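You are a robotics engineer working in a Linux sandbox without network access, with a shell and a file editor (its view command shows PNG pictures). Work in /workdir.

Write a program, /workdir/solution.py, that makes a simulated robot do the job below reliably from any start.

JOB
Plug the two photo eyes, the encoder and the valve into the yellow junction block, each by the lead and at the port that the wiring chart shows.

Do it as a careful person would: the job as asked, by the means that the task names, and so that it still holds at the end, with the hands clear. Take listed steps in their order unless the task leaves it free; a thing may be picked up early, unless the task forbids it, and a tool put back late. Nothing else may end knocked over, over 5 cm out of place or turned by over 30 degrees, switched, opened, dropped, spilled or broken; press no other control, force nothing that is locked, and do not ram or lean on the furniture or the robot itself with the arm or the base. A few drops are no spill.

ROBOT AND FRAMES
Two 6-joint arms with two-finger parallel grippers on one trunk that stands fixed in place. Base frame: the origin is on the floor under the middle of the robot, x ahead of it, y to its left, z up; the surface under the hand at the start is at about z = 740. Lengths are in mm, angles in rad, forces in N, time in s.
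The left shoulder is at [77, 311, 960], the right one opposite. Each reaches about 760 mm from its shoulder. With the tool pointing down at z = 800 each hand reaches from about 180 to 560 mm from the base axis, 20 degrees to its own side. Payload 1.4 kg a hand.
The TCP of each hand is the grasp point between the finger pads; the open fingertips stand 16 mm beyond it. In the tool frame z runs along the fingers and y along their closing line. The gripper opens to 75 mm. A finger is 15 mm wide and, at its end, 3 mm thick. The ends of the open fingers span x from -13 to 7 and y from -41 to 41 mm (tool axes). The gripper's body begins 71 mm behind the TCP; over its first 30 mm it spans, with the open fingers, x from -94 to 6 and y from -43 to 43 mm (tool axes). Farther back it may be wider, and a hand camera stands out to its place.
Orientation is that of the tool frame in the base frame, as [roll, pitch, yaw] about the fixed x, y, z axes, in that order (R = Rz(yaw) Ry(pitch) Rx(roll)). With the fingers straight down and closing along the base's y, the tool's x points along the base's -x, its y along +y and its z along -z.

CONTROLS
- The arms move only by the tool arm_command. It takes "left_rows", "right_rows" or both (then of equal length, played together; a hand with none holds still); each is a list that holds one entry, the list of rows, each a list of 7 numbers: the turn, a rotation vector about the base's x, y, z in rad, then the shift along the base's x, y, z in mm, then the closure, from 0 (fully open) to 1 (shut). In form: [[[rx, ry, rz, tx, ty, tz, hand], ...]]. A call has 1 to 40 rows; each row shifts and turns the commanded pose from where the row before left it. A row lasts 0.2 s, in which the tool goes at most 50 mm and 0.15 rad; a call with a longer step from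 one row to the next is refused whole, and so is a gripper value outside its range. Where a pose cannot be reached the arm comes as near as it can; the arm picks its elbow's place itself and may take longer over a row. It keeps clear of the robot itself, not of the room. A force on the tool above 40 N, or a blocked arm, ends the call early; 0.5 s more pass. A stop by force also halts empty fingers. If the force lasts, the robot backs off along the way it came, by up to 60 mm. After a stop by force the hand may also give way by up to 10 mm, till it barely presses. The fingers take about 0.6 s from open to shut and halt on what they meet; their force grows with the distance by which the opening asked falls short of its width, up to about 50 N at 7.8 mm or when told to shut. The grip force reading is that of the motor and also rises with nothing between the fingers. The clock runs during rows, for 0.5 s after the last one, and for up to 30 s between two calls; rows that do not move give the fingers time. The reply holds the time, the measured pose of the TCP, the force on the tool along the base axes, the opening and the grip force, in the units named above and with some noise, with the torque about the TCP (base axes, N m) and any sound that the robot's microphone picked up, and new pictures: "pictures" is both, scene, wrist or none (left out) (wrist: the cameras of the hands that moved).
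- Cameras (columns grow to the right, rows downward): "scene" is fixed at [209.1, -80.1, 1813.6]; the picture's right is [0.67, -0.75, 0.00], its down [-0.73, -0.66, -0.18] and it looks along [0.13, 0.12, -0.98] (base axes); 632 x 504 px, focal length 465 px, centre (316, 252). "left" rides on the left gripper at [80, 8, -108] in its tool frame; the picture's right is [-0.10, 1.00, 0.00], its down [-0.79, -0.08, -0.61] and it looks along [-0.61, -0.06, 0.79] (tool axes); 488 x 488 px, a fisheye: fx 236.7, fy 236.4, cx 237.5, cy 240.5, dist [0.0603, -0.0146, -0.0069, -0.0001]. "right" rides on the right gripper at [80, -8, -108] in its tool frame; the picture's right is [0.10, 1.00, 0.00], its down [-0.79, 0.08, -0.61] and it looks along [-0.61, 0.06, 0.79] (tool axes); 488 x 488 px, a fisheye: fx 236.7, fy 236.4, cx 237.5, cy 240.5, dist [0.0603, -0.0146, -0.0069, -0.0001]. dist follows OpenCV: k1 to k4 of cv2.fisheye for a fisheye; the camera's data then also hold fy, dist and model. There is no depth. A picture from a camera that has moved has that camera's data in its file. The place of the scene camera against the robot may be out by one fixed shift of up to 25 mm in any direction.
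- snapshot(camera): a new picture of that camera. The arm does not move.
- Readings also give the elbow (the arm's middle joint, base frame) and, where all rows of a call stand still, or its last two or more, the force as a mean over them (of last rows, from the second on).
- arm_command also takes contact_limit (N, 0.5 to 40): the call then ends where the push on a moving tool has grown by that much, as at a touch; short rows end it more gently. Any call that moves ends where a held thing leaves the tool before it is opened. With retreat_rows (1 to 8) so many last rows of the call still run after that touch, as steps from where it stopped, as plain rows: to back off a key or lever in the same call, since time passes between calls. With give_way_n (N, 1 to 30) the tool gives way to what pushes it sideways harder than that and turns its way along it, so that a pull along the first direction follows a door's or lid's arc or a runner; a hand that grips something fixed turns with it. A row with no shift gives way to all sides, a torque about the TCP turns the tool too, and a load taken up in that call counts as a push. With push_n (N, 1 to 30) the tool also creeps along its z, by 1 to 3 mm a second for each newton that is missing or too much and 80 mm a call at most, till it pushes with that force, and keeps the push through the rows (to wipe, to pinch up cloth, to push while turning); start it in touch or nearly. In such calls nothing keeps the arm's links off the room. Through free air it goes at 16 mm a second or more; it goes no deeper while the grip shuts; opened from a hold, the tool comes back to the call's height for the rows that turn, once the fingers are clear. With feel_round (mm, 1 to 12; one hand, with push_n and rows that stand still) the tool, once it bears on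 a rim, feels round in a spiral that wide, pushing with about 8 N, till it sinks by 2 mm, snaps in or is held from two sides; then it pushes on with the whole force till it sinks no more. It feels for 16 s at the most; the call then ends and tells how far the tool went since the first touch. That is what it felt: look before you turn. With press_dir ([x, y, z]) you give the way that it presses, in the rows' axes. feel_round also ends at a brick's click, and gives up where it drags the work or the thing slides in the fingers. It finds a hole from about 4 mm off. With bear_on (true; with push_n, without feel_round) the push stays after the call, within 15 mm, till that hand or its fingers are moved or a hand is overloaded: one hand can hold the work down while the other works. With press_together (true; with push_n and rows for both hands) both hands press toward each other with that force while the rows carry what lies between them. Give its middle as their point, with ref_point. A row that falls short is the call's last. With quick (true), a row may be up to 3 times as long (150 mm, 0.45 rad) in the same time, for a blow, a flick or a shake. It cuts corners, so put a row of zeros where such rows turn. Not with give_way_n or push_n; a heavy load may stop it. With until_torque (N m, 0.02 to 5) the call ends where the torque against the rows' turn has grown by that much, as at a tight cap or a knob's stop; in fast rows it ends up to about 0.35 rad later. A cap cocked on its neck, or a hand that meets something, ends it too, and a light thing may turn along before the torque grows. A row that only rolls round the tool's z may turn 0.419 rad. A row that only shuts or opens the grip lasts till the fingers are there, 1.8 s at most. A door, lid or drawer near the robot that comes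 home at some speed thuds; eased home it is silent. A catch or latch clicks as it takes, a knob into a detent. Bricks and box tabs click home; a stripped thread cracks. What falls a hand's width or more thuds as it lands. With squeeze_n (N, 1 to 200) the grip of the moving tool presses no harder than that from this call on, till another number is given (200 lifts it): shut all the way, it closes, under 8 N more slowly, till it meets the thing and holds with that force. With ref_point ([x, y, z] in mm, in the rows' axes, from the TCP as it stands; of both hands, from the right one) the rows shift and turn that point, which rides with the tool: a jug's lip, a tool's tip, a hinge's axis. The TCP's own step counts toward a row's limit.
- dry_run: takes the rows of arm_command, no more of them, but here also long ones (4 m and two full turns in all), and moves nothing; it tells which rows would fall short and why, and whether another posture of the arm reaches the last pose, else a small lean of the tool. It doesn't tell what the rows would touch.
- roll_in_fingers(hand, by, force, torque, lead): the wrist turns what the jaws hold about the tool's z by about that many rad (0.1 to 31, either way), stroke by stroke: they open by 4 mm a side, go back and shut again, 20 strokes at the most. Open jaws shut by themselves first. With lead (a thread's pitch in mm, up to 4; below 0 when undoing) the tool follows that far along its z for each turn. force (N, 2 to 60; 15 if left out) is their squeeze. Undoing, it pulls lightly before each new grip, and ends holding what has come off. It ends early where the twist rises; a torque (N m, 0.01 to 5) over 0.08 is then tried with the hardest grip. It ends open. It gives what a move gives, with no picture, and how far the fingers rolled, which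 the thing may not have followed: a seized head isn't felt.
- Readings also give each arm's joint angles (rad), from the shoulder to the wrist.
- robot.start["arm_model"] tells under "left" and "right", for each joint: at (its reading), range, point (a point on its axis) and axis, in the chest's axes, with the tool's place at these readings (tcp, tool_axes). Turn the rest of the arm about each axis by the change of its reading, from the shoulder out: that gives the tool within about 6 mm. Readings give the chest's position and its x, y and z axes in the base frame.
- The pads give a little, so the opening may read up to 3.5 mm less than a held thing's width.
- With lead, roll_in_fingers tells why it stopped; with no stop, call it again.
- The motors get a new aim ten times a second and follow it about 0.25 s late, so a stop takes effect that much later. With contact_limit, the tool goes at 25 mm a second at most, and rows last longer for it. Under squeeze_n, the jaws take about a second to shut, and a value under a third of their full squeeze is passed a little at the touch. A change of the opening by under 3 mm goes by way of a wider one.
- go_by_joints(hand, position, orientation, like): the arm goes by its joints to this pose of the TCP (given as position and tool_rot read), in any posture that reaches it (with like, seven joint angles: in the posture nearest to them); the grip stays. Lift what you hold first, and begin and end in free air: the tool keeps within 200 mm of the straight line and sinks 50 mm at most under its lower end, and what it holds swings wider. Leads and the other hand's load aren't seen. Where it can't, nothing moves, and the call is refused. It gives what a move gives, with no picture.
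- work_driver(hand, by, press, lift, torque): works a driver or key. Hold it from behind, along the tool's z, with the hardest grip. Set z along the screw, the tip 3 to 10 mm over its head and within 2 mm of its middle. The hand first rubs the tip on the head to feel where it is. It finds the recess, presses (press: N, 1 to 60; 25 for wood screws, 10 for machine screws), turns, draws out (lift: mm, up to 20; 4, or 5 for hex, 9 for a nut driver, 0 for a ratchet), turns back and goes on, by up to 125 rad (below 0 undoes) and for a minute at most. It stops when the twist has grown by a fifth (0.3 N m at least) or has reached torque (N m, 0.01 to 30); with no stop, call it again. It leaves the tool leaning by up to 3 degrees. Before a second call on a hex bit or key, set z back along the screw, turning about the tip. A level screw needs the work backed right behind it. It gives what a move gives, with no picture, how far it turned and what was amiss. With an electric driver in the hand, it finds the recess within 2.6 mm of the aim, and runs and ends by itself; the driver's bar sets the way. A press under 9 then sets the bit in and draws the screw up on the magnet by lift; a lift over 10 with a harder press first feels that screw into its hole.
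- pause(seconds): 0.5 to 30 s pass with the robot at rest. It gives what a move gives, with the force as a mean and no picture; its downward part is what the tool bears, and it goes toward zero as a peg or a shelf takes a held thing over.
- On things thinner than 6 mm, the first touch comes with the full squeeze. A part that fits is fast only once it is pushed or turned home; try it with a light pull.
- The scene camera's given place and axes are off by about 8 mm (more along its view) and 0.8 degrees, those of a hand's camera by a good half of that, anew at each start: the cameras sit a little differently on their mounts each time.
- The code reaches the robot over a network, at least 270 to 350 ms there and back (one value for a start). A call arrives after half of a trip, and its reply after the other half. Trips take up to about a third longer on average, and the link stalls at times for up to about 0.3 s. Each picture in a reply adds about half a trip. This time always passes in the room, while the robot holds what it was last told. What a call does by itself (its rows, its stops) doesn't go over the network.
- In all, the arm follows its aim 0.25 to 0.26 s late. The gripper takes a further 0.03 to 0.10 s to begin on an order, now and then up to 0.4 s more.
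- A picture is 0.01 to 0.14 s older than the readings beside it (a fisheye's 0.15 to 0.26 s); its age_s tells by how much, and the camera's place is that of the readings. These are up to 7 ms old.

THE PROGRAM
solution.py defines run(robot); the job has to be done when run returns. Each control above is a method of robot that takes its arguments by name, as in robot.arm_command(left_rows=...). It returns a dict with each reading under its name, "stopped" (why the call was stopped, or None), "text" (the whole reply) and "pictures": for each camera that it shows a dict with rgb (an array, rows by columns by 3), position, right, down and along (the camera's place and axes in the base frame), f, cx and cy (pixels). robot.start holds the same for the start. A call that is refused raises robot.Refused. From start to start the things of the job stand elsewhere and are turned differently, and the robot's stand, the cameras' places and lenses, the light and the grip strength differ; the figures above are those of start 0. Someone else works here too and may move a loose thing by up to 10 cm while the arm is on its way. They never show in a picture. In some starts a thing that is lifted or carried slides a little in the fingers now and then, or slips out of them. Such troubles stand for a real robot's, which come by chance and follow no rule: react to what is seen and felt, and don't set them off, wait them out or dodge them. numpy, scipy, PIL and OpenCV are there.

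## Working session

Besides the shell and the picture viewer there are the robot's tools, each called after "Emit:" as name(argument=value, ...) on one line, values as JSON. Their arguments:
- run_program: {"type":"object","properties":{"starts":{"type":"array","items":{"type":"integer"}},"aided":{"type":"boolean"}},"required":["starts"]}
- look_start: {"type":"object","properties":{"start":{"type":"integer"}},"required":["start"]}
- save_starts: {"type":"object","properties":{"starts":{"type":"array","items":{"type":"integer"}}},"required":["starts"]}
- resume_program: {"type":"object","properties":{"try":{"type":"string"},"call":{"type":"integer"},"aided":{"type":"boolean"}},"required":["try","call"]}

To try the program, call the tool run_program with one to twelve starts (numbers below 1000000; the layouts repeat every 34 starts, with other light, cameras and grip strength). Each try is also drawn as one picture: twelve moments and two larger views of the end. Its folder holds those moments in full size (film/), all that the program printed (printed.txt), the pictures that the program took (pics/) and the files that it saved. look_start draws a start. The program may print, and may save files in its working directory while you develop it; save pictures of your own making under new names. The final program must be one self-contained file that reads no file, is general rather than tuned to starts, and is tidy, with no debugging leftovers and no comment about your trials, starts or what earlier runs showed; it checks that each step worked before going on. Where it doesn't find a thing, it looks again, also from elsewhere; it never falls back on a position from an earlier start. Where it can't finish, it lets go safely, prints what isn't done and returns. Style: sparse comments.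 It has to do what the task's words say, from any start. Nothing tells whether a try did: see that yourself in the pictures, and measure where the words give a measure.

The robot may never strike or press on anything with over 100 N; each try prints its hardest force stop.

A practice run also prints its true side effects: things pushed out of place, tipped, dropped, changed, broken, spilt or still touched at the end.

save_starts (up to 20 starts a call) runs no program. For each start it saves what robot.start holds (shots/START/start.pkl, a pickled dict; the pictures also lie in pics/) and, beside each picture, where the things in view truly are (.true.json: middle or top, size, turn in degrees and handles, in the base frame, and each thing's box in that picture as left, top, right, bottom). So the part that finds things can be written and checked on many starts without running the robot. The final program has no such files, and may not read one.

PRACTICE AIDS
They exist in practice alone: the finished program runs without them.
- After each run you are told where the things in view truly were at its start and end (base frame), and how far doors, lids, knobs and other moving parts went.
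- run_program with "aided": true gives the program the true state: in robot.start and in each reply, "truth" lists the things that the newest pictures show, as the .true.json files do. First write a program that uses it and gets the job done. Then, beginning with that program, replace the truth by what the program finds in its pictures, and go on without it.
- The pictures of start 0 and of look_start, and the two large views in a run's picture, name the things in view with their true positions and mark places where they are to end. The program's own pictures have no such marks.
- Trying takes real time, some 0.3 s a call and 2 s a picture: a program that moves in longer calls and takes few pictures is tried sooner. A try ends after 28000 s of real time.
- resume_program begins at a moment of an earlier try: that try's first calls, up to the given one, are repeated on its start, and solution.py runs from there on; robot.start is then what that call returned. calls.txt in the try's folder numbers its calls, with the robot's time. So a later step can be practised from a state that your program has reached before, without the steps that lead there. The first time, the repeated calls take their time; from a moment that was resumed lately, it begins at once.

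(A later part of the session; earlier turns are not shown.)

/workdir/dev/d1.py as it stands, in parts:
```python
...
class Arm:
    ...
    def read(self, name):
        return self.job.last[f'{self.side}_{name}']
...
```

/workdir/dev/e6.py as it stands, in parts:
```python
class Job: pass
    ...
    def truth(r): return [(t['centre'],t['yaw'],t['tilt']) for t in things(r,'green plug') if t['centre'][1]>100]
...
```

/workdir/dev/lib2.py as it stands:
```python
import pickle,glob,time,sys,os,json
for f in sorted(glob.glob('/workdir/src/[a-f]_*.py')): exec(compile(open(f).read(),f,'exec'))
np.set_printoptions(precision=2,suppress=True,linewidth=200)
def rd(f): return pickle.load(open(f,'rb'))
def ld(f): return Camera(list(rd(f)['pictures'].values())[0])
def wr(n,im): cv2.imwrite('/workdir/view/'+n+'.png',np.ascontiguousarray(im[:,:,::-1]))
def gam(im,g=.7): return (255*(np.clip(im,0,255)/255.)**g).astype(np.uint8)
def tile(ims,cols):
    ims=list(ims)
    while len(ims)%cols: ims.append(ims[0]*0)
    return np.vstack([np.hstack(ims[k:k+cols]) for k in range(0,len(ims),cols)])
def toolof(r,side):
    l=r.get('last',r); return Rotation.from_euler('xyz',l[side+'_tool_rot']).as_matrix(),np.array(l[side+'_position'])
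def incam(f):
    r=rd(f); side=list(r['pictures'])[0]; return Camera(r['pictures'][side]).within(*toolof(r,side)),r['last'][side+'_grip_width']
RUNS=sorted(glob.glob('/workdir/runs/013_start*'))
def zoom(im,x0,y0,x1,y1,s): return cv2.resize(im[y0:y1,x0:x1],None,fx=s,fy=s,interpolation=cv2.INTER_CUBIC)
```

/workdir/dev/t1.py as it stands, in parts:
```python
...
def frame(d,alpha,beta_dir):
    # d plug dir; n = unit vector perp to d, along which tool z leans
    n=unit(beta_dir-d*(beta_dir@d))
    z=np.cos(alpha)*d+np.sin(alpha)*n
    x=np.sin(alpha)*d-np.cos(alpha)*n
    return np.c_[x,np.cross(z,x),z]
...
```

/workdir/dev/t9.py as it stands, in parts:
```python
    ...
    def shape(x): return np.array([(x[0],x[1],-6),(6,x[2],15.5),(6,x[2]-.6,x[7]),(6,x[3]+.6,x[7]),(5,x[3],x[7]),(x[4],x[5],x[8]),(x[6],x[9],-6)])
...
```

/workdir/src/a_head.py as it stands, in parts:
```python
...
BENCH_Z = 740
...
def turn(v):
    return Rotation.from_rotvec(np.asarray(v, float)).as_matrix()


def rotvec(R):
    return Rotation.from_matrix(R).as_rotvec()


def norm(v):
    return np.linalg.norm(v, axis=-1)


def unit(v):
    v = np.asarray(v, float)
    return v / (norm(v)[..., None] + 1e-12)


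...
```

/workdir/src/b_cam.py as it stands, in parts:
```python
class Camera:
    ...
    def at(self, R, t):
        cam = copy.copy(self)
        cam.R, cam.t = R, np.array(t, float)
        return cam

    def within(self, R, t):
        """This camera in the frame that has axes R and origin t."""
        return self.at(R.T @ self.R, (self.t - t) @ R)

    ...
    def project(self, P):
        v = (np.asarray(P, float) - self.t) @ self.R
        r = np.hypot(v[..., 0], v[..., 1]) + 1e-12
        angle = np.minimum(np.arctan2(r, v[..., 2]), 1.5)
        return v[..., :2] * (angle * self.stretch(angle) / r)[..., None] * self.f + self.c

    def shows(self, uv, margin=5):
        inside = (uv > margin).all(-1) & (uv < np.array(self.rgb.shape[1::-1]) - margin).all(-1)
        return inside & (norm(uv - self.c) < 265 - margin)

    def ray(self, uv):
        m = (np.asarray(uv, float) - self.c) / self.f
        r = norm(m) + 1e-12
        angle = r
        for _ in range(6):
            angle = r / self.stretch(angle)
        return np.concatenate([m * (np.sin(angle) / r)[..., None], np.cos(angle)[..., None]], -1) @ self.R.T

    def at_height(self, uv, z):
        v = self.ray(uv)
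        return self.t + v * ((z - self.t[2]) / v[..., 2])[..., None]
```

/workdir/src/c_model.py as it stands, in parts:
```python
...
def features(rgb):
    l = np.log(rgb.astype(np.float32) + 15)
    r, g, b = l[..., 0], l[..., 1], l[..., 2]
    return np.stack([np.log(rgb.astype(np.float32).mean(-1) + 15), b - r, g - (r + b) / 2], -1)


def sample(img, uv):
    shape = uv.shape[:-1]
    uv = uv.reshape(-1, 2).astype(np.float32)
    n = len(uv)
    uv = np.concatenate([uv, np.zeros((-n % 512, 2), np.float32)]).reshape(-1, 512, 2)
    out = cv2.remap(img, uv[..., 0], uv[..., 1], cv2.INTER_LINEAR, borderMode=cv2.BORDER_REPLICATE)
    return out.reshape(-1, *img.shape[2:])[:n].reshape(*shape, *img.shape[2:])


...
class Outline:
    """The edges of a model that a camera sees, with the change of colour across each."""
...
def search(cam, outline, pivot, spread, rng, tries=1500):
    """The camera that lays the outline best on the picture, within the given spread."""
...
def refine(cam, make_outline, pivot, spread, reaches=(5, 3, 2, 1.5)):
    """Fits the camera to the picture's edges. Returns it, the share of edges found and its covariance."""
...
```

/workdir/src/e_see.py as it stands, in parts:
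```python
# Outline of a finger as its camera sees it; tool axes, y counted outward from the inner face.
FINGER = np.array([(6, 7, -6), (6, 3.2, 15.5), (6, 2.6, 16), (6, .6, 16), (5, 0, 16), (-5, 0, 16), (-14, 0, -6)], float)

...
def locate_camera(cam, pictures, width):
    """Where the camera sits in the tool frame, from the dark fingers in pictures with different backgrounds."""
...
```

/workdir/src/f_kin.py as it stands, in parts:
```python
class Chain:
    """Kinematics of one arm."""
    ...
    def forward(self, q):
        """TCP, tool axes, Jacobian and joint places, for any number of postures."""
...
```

View /workdir/view/a.png

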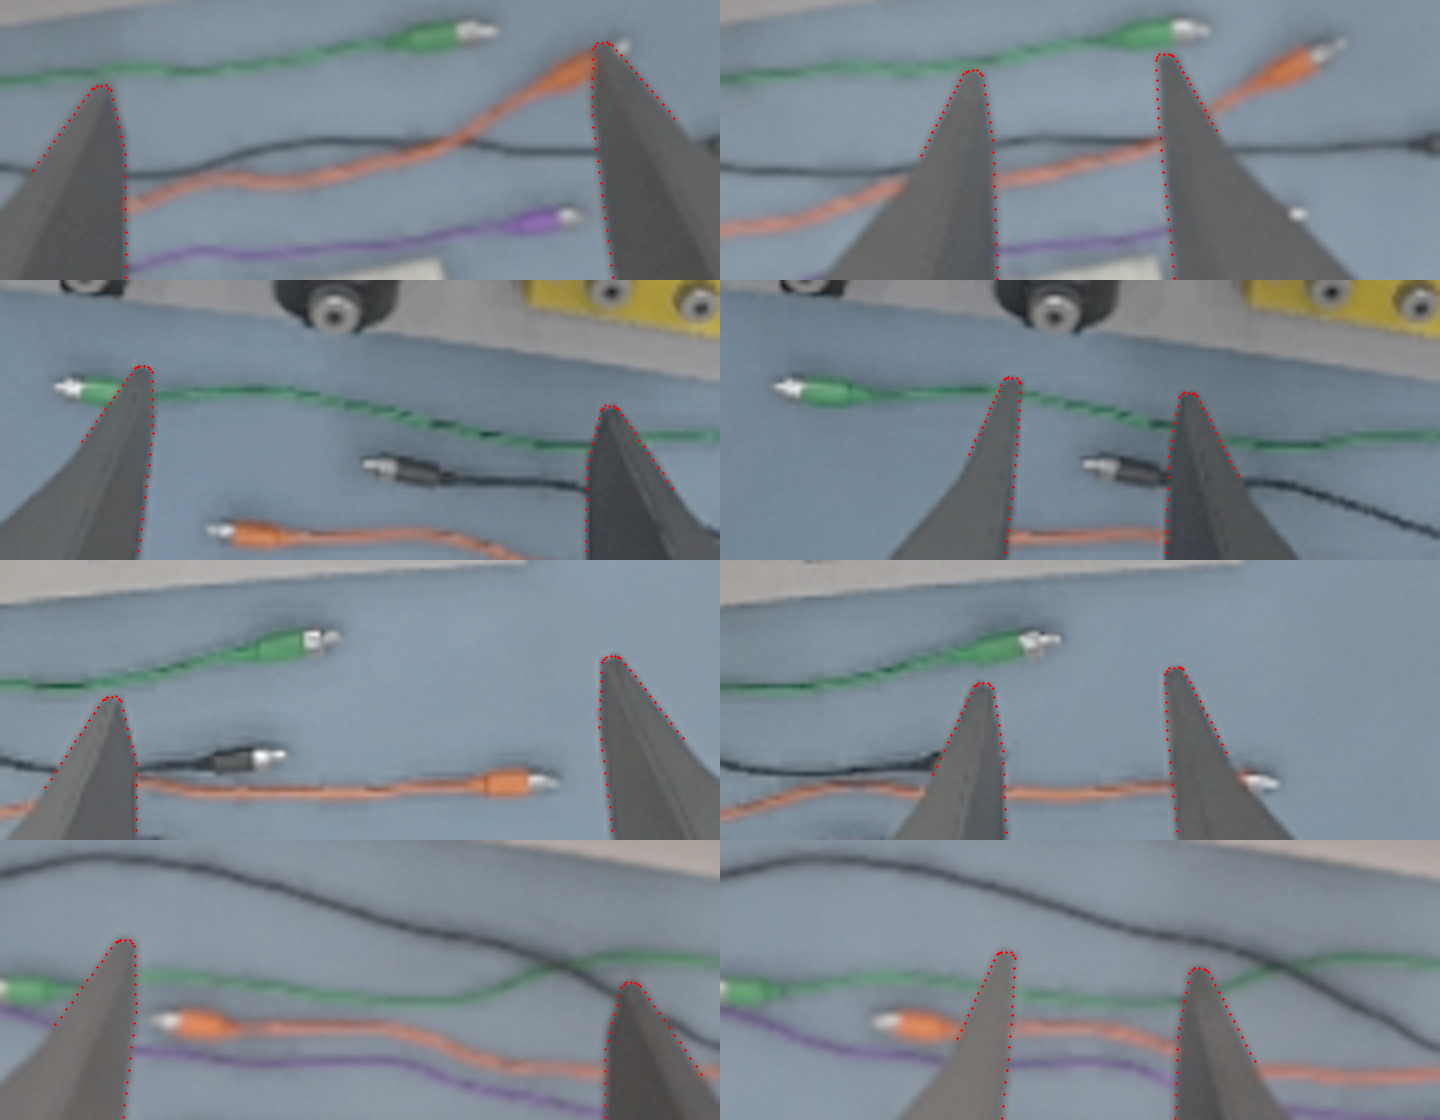

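```bash
cd /workdir; python3 - <<'EOF'
p='/workdir/src/e_see.py'; s=open(p).read()
s=s.replace("[(6, 7, -6), (6, 3.2, 15.5), (6, 2.6, 16), (6, .6, 16), (5, 0, 16), (-5, 0, 16), (-14, 0, -6)], float)","[(6, 6.9, -6), (6, 3.1, 15.5), (6, 2.5, 16.2), (6, .9, 16.2), (5, .3, 16.2), (-5.8, .1, 14.1), (-24.7, .7, -6)])")
s+='''def hand_mask(cam, width):
    """The pixels that the hand hides from its camera, which is given in the tool frame."""
    finger = np.vstack([FINGER, [(6, 0, -62), (6, 24, -62), (-30, 24, -62), (-60, 0, -62)]]) + Y * width / 2
    body = [(x, y * max(50, width / 2 + 26), z) for x in (-40, 8) for y in (-1, 1) for z in (-60, -100, -190)]
    mask = np.zeros(cam.rgb.shape[:2], np.uint8)
    for part in (finger, finger * [1, -1, 1], body):
        cv2.fillConvexPoly(mask, cv2.convexHull(cam.project(part).round().astype(np.int32)), 1)
    return cv2.dilate(mask, np.ones((3, 3), np.uint8))


def spot_block(cam):
    """Rough axes and origin of the plate, from the nearest yellow patch of the block's size."""
    f = cv2.GaussianBlur(features(cam.rgb), (0, 0), 1)
    count, labels = cv2.connectedComponents(((f[..., 1] < -.55) & (f[..., 2] > .2)).astype(np.uint8))
    found = []
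    for k in range(1, count):
        uv = np.argwhere(labels == k)[:, ::-1]
        if len(uv) < 300 or (cam.ray(uv)[:, 2] > -.2).any():
            continue
        P = cam.at_height(uv, BENCH_Z + 30)[:, :2]
        along = np.linalg.eigh(np.cov(P.T))[1][:, 1]
        along = np.r_[along * np.sign(along[1]), 0]
        R = np.c_[np.cross(along, Z), along, Z]
        low, high = np.percentile(P @ R[:2], (1, 99), axis=0)
        if 190 < (high - low)[1] < 330 and 35 < (high - low)[0] < 110:
            found.append((R, R @ (low + high) / 2 + Z * BENCH_Z))
    return min(found, key=lambda place: place[1][0], default=None)


def register(cam, doubt=1.):
    """Corrects a camera that is given in the plate's frame, and tells what share of the plate's edges fit."""
    def outline(c):
        return Outline(c, PLATE, BENCH, c.hidden)

    first = outline(cam)
    if len(first.P) < 150:
        return cam, 0.
    pivot = np.median(first.P, 0)
    spread = doubt * np.array([10, 10, 8, .04, .04, .04])
    if doubt > .3:
        cam = search(cam, first, pivot, spread, np.random.default_rng(0))
    return refine(cam, outline, pivot, spread)[:2]


'''
open(p,'w').write(s)
EOF
cat > dev/t10.py <<'EOF'
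exec(open('/workdir/dev/lib2.py').read())
out={}
for r in RUNS[int(sys.argv[1])::2]:
    for s,side in (('l','left'),('r','right')):
        c,w=incam(f'{r}/{s}_first.pkl'); c=c.at(c.R,[80,8 if s=='l' else -8,-108])
        t,sc=locate_camera(c,[c.rgb],w); mount=c.at(c.R,t)
        def load(n):
            rr=rd(f'{r}/{s}_{n}.pkl'); cam=Camera(rr['pictures'][side]); w=rr['last'][side+'_grip_width']
            cam.hidden=hand_mask(mount,w); R,p=toolof(rr,side)
            return cam.at(cam.R,p+R@mount.t),rr
        cam,rr=load('first'); Rp,o=spot_block(cam); line=f'{r[-2:]}{s} {o[:2].round()} {np.degrees(rotvec(Rp))[2]:.0f}'
        for n in ('first','in','out','green','orange','purple','black'):
            cam,rr=load(n); t0=time.time()
            c2,sh=register(cam.within(Rp,o),1.5)
            if n=='first':
                Q=cam.R@c2.R.T; yaw=np.arctan2(Q[1,0]-Q[0,1],Q[0,0]+Q[1,1]); Rp=turn(Z*yaw); o=cam.t-Q@c2.t; o[2]=740
            out[r,s,n]=dict(R=c2.R,t=c2.t,share=sh,mR=mount.R,mt=mount.t,last={k:v for k,v in rr['last'].items() if k not in('truth','text')})
            line+=f' {n[:2]} {sh:.2f}'
        print(line,flush=True)
pickle.dump(out,open('dev/reg%s.pkl'%sys.argv[1],'wb'))
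EOF
export OMP_NUM_THREADS=1; time (python3 dev/t10.py 0 & python3 dev/t10.py 1; wait)
```

```text
38l [ 468. -100.] -3 fi 0.76 in 0.83 ou 0.70 gr 0.70 or 0.60 pu 0.00 bl 0.66
39l [493.   4.] 2 fi 0.69 in 0.82 ou 0.66 gr 0.64 or 0.54 pu 0.42 bl 0.54
38r [478. -97.] 3 fi 0.81 in 0.86 ou 0.79 gr 0.65 or 0.69 pu 0.60 bl 0.66
39r [519.  18.] -3 fi 0.78 in 0.85 ou 0.75 gr 0.67 or 0.60 pu 0.50 bl 0.67
40l [ 490. -101.] -1 fi 0.79 in 0.85 ou 0.75 gr 0.66 or 0.55 pu 0.00 bl 0.62
40r [487. -94.] -2 fi 0.70 in 0.80 ou 0.71 gr 0.48 or 0.45 pu 0.46 bl 0.58Traceback (most recent call last):
  File "/workdir/dev/t10.py", line 14, in <module>
    c2,sh=register(cam.within(Rp,o),1.5)
          ~~~~~~~~^^^^^^^^^^^^^^^^^^^^^^
  File "/workdir/src/e_see.py", line 60, in register
    first = outline(cam)
  File "/workdir/src/e_see.py", line 58, in outline
    return Outline(c, PLATE, BENCH, c.hidden)
  File "/workdir/src/c_model.py", line 118, in __init__
    idx = idx[sample(hidden, uv[idx]) == 0]
              ~~~~~~^^^^^^^^^^^^^^^^^
  File "/workdir/src/c_model.py", line 21, in sample
    out = cv2.remap(img, uv[..., 0], uv[..., 1], cv2.INTER_LINEAR, borderMode=cv2.BORDER_REPLICATE)
cv2.error: OpenCV(4.12.0) /io/opencv/modules/imgproc/src/imgwarp.cpp:1703: error: (-215:Assertion failed) !_map1.empty() in function 'remap'

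Traceback (most recent call last):
  File "/workdir/dev/t10.py", line 14, in <module>
    c2,sh=register(cam.within(Rp,o),1.5)
          ~~~~~~~~^^^^^^^^^^^^^^^^^^^^^^
  File "/workdir/src/e_see.py", line 60, in register
    first = outline(cam)
  File "/workdir/src/e_see.py", line 58, in outline
    return Outline(c, PLATE, BENCH, c.hidden)
  File "/workdir/src/c_model.py", line 118, in __init__
    idx = idx[sample(hidden, uv[idx]) == 0]
              ~~~~~~^^^^^^^^^^^^^^^^^
  File "/workdir/src/c_model.py", line 21, in sample
    out = cv2.remap(img, uv[..., 0], uv[..., 1], cv2.INTER_LINEAR, borderMode=cv2.BORDER_REPLICATE)
cv2.error: OpenCV(4.12.0) /io/opencv/modules/imgproc/src/imgwarp.cpp:1703: error: (-215:Assertion failed) !_map1.empty() in function 'remap'


real	0m42.456s
user	1m1.875s
sys	0m5.475s
```

```bash
cd /workdir; sed -i 's/np.zeros((-n % 512, 2), np.float32)/np.zeros((512 - n % 512, 2), np.float32)/' src/c_model.py; export OMP_NUM_THREADS=1; time (python3 dev/t10.py 0 >/tmp/o0 & python3 dev/t10.py 1 >/tmp/o1; wait); cat /tmp/o0 /tmp/o1 | sort
```

```text
38l [ 468. -100.] -3 fi 0.76 in 0.83 ou 0.70 gr 0.70 or 0.60 pu 0.00 bl 0.66
38r [478. -97.] 3 fi 0.81 in 0.86 ou 0.79 gr 0.65 or 0.69 pu 0.60 bl 0.66
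39l [493.   4.] 2 fi 0.69 in 0.82 ou 0.66 gr 0.64 or 0.54 pu 0.42 bl 0.54
39r [519.  18.] -3 fi 0.78 in 0.85 ou 0.75 gr 0.67 or 0.60 pu 0.50 bl 0.67
40l [ 490. -101.] -1 fi 0.79 in 0.85 ou 0.75 gr 0.66 or 0.55 pu 0.00 bl 0.62
40r [487. -94.] -2 fi 0.70 in 0.80 ou 0.71 gr 0.48 or 0.45 pu 0.46 bl 0.58
46l [356. -70.] 2 fi 0.73 in 0.00 ou 0.00 gr 0.60 or 0.65 pu 0.64 bl 0.67
46r [352. -58.] -1 fi 0.73 in 0.00 ou 0.00 gr 0.51 or 0.61 pu 0.64 bl 0.62
48l [380. -69.] -1 fi 0.77 in 0.00 ou 0.00 gr 0.68 or 0.68 pu 0.65 bl 0.67
48r [392. -40.] 0 fi 0.75 in 0.00 ou 0.76 gr 0.63 or 0.62 pu 0.58 bl 0.60
50l [515. -16.] 2 fi 0.78 in 0.85 ou 0.72 gr 0.64 or 0.59 pu 0.00 bl 0.64
50r [458. -25.] 2 fi 0.79 in 0.86 ou 0.76 gr 0.62 or 0.57 pu 0.00 bl 0.68
56l [471.   4.] -3 fi 0.78 in 0.86 ou 0.75 gr 0.61 or 0.00 pu 0.00 bl 0.62
56r [485.  -2.] 2 fi 0.75 in 0.84 ou 0.74 gr 0.57 or 0.50 pu 0.00 bl 0.55
57l [435.  10.] -1 fi 0.80 in 0.00 ou 0.76 gr 0.60 or 0.61 pu 0.00 bl 0.64
57r [460.   1.] -2 fi 0.68 in 0.78 ou 0.69 gr 0.48 or 0.52 pu 0.44 bl 0.51
62l [337. -37.] -2 fi 0.80 in 0.00 ou 0.00 gr 0.60 or 0.69 pu 0.67 bl 0.68
62r [351. -50.] -1 fi 0.78 in 0.00 ou 0.00 gr 0.62 or 0.65 pu 0.62 bl 0.64
63l [508.  -8.] 3 fi 0.77 in 0.84 ou 0.72 gr 0.65 or 0.53 pu 0.00 bl 0.53
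63r [476. -24.] -0 fi 0.66 in 0.80 ou 0.65 gr 0.57 or 0.42 pu 0.45 bl 0.59
65l [481.  66.] 3 fi 0.79 in 0.87 ou 0.81 gr 0.63 or 0.64 pu 0.00 bl 0.55
65r [477.  40.] 4 fi 0.65 in 0.79 ou 0.65 gr 0.50 or 0.42 pu 0.48 bl 0.49
67l [483.  41.] -1 fi 0.67 in 0.78 ou 0.66 gr 0.56 or 0.48 pu 0.42 bl 0.56
67r [487.  49.] -0 fi 0.66 in 0.80 ou 0.69 gr 0.57 or 0.48 pu 0.50 bl 0.62
real	2m3.717s
user	3m40.020s
sys	0m17.533s
```

```bash
cd /workdir; cat > dev/t11.py <<'EOF'
exec(open('/workdir/dev/lib2.py').read())
from scipy.optimize import least_squares
reg={**rd('dev/reg0.pkl'),**rd('dev/reg1.pkl')}
rows=[]
for r in RUNS:
    st=rd(r+'/start.pkl'); K={'l':Chain(st,'left'),'r':Chain(st,'right')}
    for (rr,s,n),d in reg.items():
        if rr!=r or d['share']<.45: continue
        side='left' if s=='l' else 'right'; q=np.array(d['last'][side+'_joint angles'])[K[s].real]
        Rt=d['R']@d['mR'].T; pt=d['t']-Rt@d['mt']
        R,p=toolof(d['last'],side); _,_,J,jo=K[s].forward(q)
        # gravity torque of point masses
        ax=J[3:].T; M=[(jo[2],1.0,2),((jo[2]+jo[3])/2,.5,3),(jo[3],.5,3),(jo[4],.4,4),(p+R@[-44,0,-100],.8,6),(p+R@[80,0,-108],.08,6)]
        tau=np.array([sum(m*9.81*np.cross(c-jo[k],-Z)@ax[k]/1000 for c,m,upto in M if k<upto) for k in range(6)])
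        rows.append((r,s,n,pt,Rt,p,R,J,tau))
def fit(sag,offs,report=False,shift=True):
    res=[];sol={}
    for r in RUNS:
        D=[x for x in rows if x[0]==r]
        def f(x):
            Rp=turn(Z*x[2]); o=np.array([x[0],x[1],740+x[15]]); E=[]
            for _,s,n,pt,Rt,p,R,J,tau in D:
                k=0 if s=='l' else 1
                e=np.r_[o+Rp@pt-p,rotvec(Rp@Rt@R.T)]-J@(x[3+6*k:9+6*k]*offs+sag*tau)
                E.append(e*[1,1,1,150,150,150])
            return np.r_[np.ravel(E),x[3:15]*40,x[15]*.5]
        x=np.zeros(16);x[0]=440
        for _ in range(2):
            e=f(x); Jn=np.array([(f(x+1e-5*v)-e)/1e-5 for v in np.eye(16)]).T; x=x-np.linalg.lstsq(Jn,e,rcond=None)[0]
        res.append(f(x)[:-13].reshape(-1,6)); sol[r]=x
    res=np.vstack(res)
    if report:
        print('rms',res.std(0)*[1,1,1,.382,.382,.382],'mean',res.mean(0)*[1,1,1,.382,.382,.382])
        S=np.array(list(sol.values())); print('offs deg mean',np.degrees(S[:,3:15].mean(0)),'std',np.degrees(S[:,3:15].std(0)),'z',S[:,15].mean(),S[:,15].std())
    return res,sol
fit(np.zeros(6),0,True); fit(np.zeros(6),1,True)
sag=np.zeros(6); e=fit(sag,1)[0].ravel(); A=np.array([(fit(sag+1e-4*v,1)[0].ravel()-e)/1e-4 for v in np.eye(6)[1:]]).T
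sag[1:]=-np.linalg.lstsq(A,e,rcond=None)[0]; print('sag rad/Nm',sag*1000); res,sol=fit(sag,1,True)
print(np.array([x[-1] for x in rows]).std(0))
print({r[-2:]:(x[:2].round(),np.degrees(x[2]).round(1)) for r,x in sol.items()})
pickle.dump(sol,open('dev/sol.pkl','wb'))
EOF
OMP_NUM_THREADS=1 python3 dev/t11.py
```

```text
rms [2.57 3.02 4.3  1.41 2.39 1.65] mean [-0.   -0.   -0.01  0.32  0.95 -0.12]
offs deg mean [0. 0. 0. 0. 0. 0. 0. 0. 0. 0. 0. 0.] std [0. 0. 0. 0. 0. 0. 0. 0. 0. 0. 0. 0.] z 0.6403598812877201 1.2913540120800708
rms [1.22 1.65 2.6  0.54 0.66 0.25] mean [-0.   -0.    0.06  0.02  0.02  0.02]
offs deg mean [ 0.22  0.73 -0.57  0.74  0.44  0.22 -0.11  0.88 -0.93  0.94 -0.21  0.19] std [1.7  0.35 0.78 1.69 1.39 2.21 1.59 0.74 1.23 1.96 1.25 1.84] z -2.8333276058159886 1.3559950466706285
sag rad/Nm [  0.    -0.16   0.66   5.8   14.56 -88.61]
rms [1.18 1.53 2.6  0.54 0.66 0.24] mean [-0.   -0.    0.07  0.02 -0.02  0.02]
offs deg mean [ 0.21  0.68 -0.42  0.44  0.45  0.24 -0.08  0.85 -0.8   0.62 -0.17  0.22] std [1.7  0.33 0.74 1.7  1.37 2.2  1.59 0.73 1.21 1.98 1.25 1.86] z -3.356607647384251 1.2206776480390242
[0.   1.48 0.31 0.3  0.26 0.02]
{'38': (array([ 492., -101.]), np.float64(-0.1)), '39': (array([482., -11.]), np.float64(-1.7)), '40': (array([485., -96.]), np.float64(0.9)), '46': (array([331., -51.]), np.float64(0.7)), '48': (array([387., -60.]), np.float64(-1.0)), '50': (array([494.,  27.]), np.float64(3.9)), '56': (array([490.,  -9.]), np.float64(-0.9)), '57': (array([434., -11.]), np.float64(-1.6)), '62': (array([337., -51.]), np.float64(-0.4)), '63': (array([491.,  15.]), np.float64(1.9)), '65': (array([496.,  41.]), np.float64(-1.5)), '67': (array([490.,  58.]), np.float64(0.8))}
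```

```bash
cd /workdir
cat >> dev/lib2.py <<'EOF'
def worldcams(r,names=('first','in','out','green','orange','purple','black')):
    """cams in base frame (registered where possible), plugs truth"""
    reg={**rd('/workdir/dev/reg0.pkl'),**rd('/workdir/dev/reg1.pkl')}; x=rd('/workdir/dev/sol.pkl')[r]; st=rd(r+'/start.pkl')
    Rp=turn(Z*x[2]); o=np.array([x[0],x[1],740.]); out={}
    for k,(s,side) in enumerate((('l','left'),('r','right'))):
        K=Chain(st,side)
        for n in names:
            d=reg[r,s,n]; cam=ld(f'{r}/{s}_{n}.pkl'); cam.hidden=hand_mask(cam.at(d['mR'],d['mt']),d['last'][side+'_grip_width'])
            if d['share']>.45: cam=cam.at(Rp@d['R'],o+Rp@d['t'])
            else:
                p,R=K.forward(np.array(d['last'][side+'_joint angles'])[K.real]+x[3+6*k:9+6*k])[:2]; cam=cam.at(R@d['mR'],p+R@d['mt']-Z*x[15])
            out[s,n]=cam
    T=rd(r+'/truth.pkl'); P=[]
    for col in ('green','orange','purple','black'):
        E=np.array([t for t in T if t['name']==col+' lead'][0]['corners']); seen=[]
        for t in T:
            c=np.array(t['centre'])
            if t['name']==col+' plug' and all(norm(c-u)>20 for u in seen): seen.append(c); P.append((col,c,unit((c-E[norm(E-c).argmin()])*[1,1,0])))
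    return out,P,(Rp,o)
EOF
cat > dev/t12.py <<'EOF'
exec(open('/workdir/dev/lib2.py').read())
ims=[];S={}
for r in RUNS:
    C,P,pl=worldcams(r)
    for s in 'lr':
      for n in ('first','out','black'):
        cam=C[s,n]; f=features(cam.rgb)
        g=np.stack(np.meshgrid(np.arange(90,300,5),np.arange(-450,450,5),[0]),-1).reshape(-1,3)@pl[0].T+pl[1]
        uv=cam.project(g); ok=cam.shows(uv)&(sample(cam.hidden,uv)==0); tb=np.median(sample(f,uv[ok]),0); S.setdefault('table',[]).append(tb)
        for col,c,d in P:
            uv=cam.project(c)
            if not cam.shows(uv,12) or sample(cam.hidden,uv[None])[0] or norm(c-cam.t)>520: continue
            w=unit(np.cross(d,c-cam.t)); u=np.arange(-40,40,.5); v=np.arange(-20,20,.5)
            patch=sample(cam.image,cam.project(c+u[None,:,None]*d+v[:,None,None]*w)); 
            if len(ims)<1000: ims.append((col,gam(patch)))
            fp=cv2.blur(features(patch),(24,12))[20:60,50:100].reshape(-1,3)-tb
            k=(fp@{'green':[0,0,1],'orange':[0,-1,0],'purple':[0,0,-1],'black':[-1,0,0]}[col]).argmax(); S.setdefault(col,[]).append(fp[k])
for k,v in S.items(): print(k,len(v),*np.percentile(v,(0,5,50,95,100),axis=0))
rng=np.random.default_rng(0)
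wr('a',tile([i for col in ('green','orange','purple','black') for i in rng.permutation([im for c,im in ims if c==col])[:27 if col!='black' else 36]],9))
EOF
OMP_NUM_THREADS=1 python3 dev/t12.py
```

```text
table 72 [ 4.53  0.23 -0.03] [ 4.63  0.24 -0.01] [4.86 0.31 0.  ] [5.02 0.39 0.02] [5.09 0.39 0.02]
green 59 [-0.69 -0.14  0.  ] [-0.51 -0.11  0.03] [-0.33 -0.04  0.55] [-0.17  0.01  0.59] [-0.01  0.04  0.61]
orange 54 [-0.76 -1.66 -0.14] [-0.27 -1.6  -0.12] [-0.03 -1.45 -0.1 ] [ 0.08 -0.22 -0.04] [ 0.12 -0.01  0.  ]
black 73 [-1.19 -0.45 -0.07] [-1.01 -0.27 -0.03] [-0.8  -0.19 -0.01] [-0.49 -0.02  0.  ] [-0.01  0.01  0.29]
purple 50 [-0.31 -0.14 -0.57] [-0.26 -0.05 -0.55] [-0.13  0.02 -0.51] [ 0.04  0.05 -0.15] [ 0.05  0.07 -0.  ]
```

View /workdir/view/a.png

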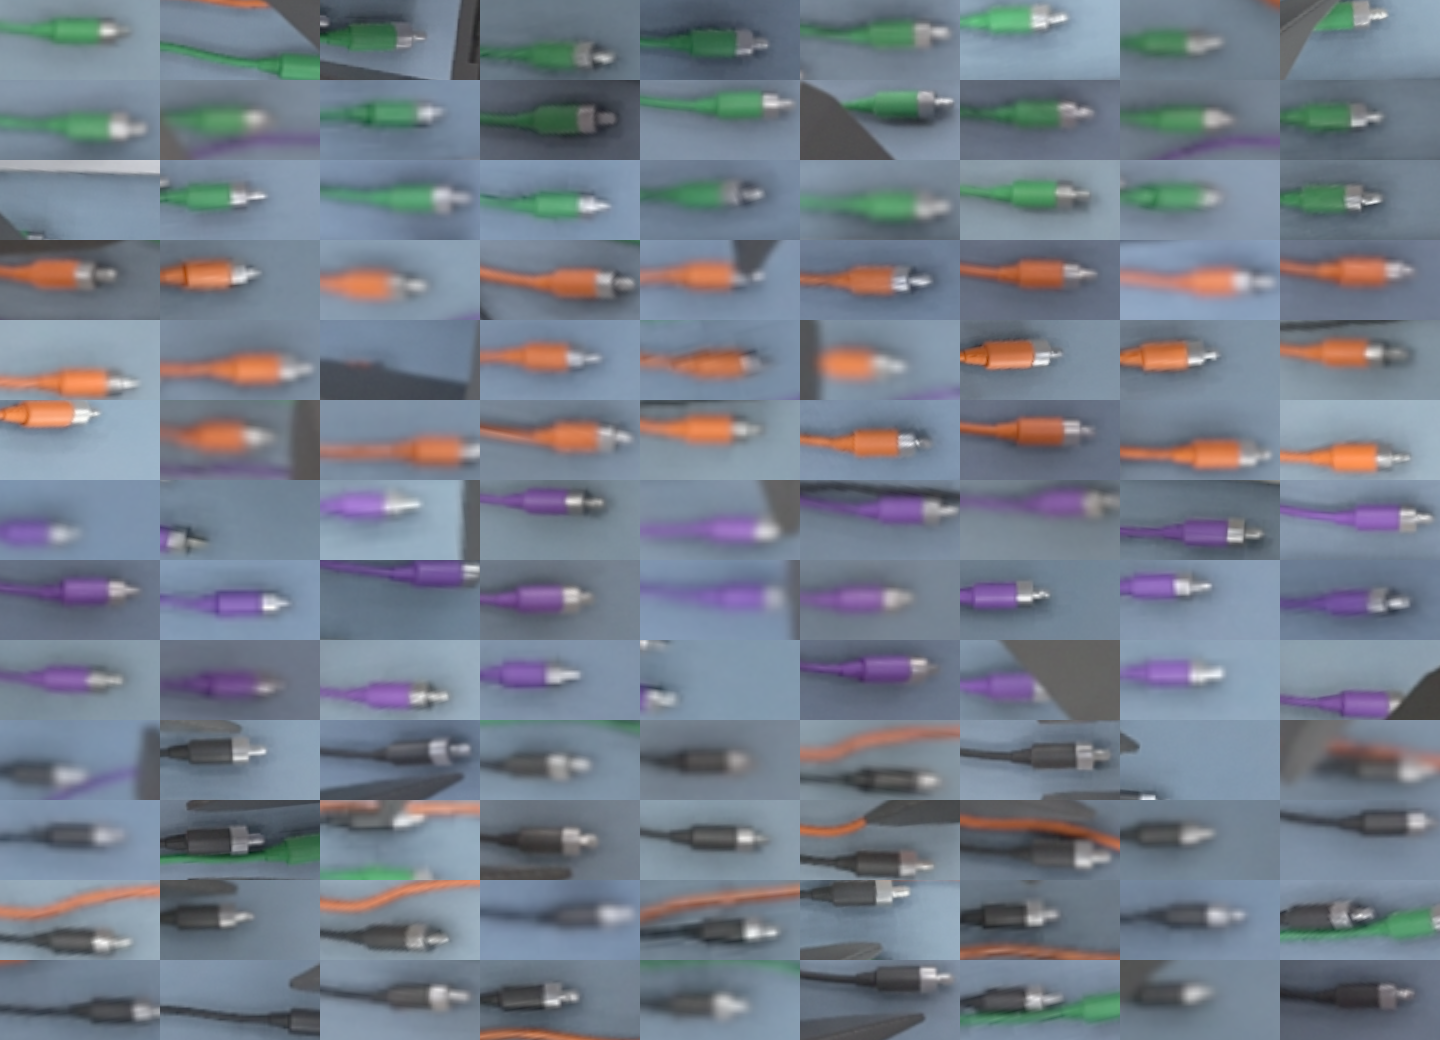

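```bash
cd /workdir; cat > dev/t13.py <<'EOF'
exec(open('/workdir/dev/lib2.py').read())
sol=rd('dev/sol.pkl'); ims=[]
for r in RUNS:
    T=rd(r+'/truth.pkl'); x=sol[r]; Rp=turn(Z*x[2]); o=np.array([x[0],x[1],740.])
    ch=[t for t in T if 'chart' in t['name']]
    print(r[-2:],[((np.array(t['centre'])-o)@Rp,t['yaw']-np.degrees(x[2]).round(),t['size']) for t in ch[:1]],{t['name'] for t in T if 'plug' not in t['name'] and 'lead' not in t['name']})
    C,P,pl=worldcams(r,('first',))
    g=np.stack(np.meshgrid(np.arange(520,-520,-2.),np.arange(420,-200,-2.),[0]),-1)[:,:,0][...,[1,0,2]]@Rp.T+o
    a,b=[(sample(C[s,'first'].image,C[s,'first'].project(g)),sample(C[s,'first'].hidden,C[s,'first'].project(g))==0) for s in 'lr']
    left=np.arange(520)[None]<260; use=(left&a[1])|~b[1]
    im=gam(np.where(use[...,None],a[0],b[0])); 
    for xx in (100,200,300): im[(420-xx)//2,::4]=(255,0,0)
    ims.append(im)
wr('a',tile(ims,3))
EOF
OMP_NUM_THREADS=1 python3 dev/t13.py
```

```text
38 [(array([384.63,  51.91, 133.  ]), np.float64(-89.0), [420.0, 193.0, 265.0])] {'wiring chart'}
39 [(array([393.67,  31.42, 133.  ]), np.float64(-81.0), [420.0, 193.0, 265.0])] {'wiring chart'}
40 [(array([388.81,  30.22, 133.  ]), np.float64(-87.0), [420.0, 193.0, 265.0])] {'wiring chart'}
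46 [(array([394.96,  66.69, 133.  ]), np.float64(-98.0), [420.0, 193.0, 265.0])] {'wiring chart'}
48 [(array([408.96, -20.57, 133.  ]), np.float64(-92.0), [420.0, 193.0, 265.0])] {'wiring chart'}
50 [(array([ 378.66, -142.16,  133.  ]), np.float64(-91.0), [420.0, 193.0, 265.0])] {'wiring chart'}
56 [(array([394.26, -38.01, 133.  ]), np.float64(-89.0), [420.0, 193.0, 265.0])] {'wiring chart'}
57 [(array([405.58, -31.27, 133.  ]), np.float64(-82.0), [420.0, 193.0, 265.0])] {'wiring chart'}
62 [(array([414.13,  92.79, 133.  ]), np.float64(-94.0), [420.0, 193.0, 265.0])] {'wiring chart'}
63 [(array([ 364.66, -157.1 ,  133.  ]), np.float64(-95.0), [420.0, 193.0, 265.0])] {'wiring chart'}
65 [(array([366.54, 139.12, 133.  ]), np.float64(-91.0), [420.0, 193.0, 265.0])] {'wiring chart'}
67 [(array([400.15,  -3.63, 133.  ]), np.float64(-92.0), [420.0, 193.0, 265.0])] {'wiring chart'}
```

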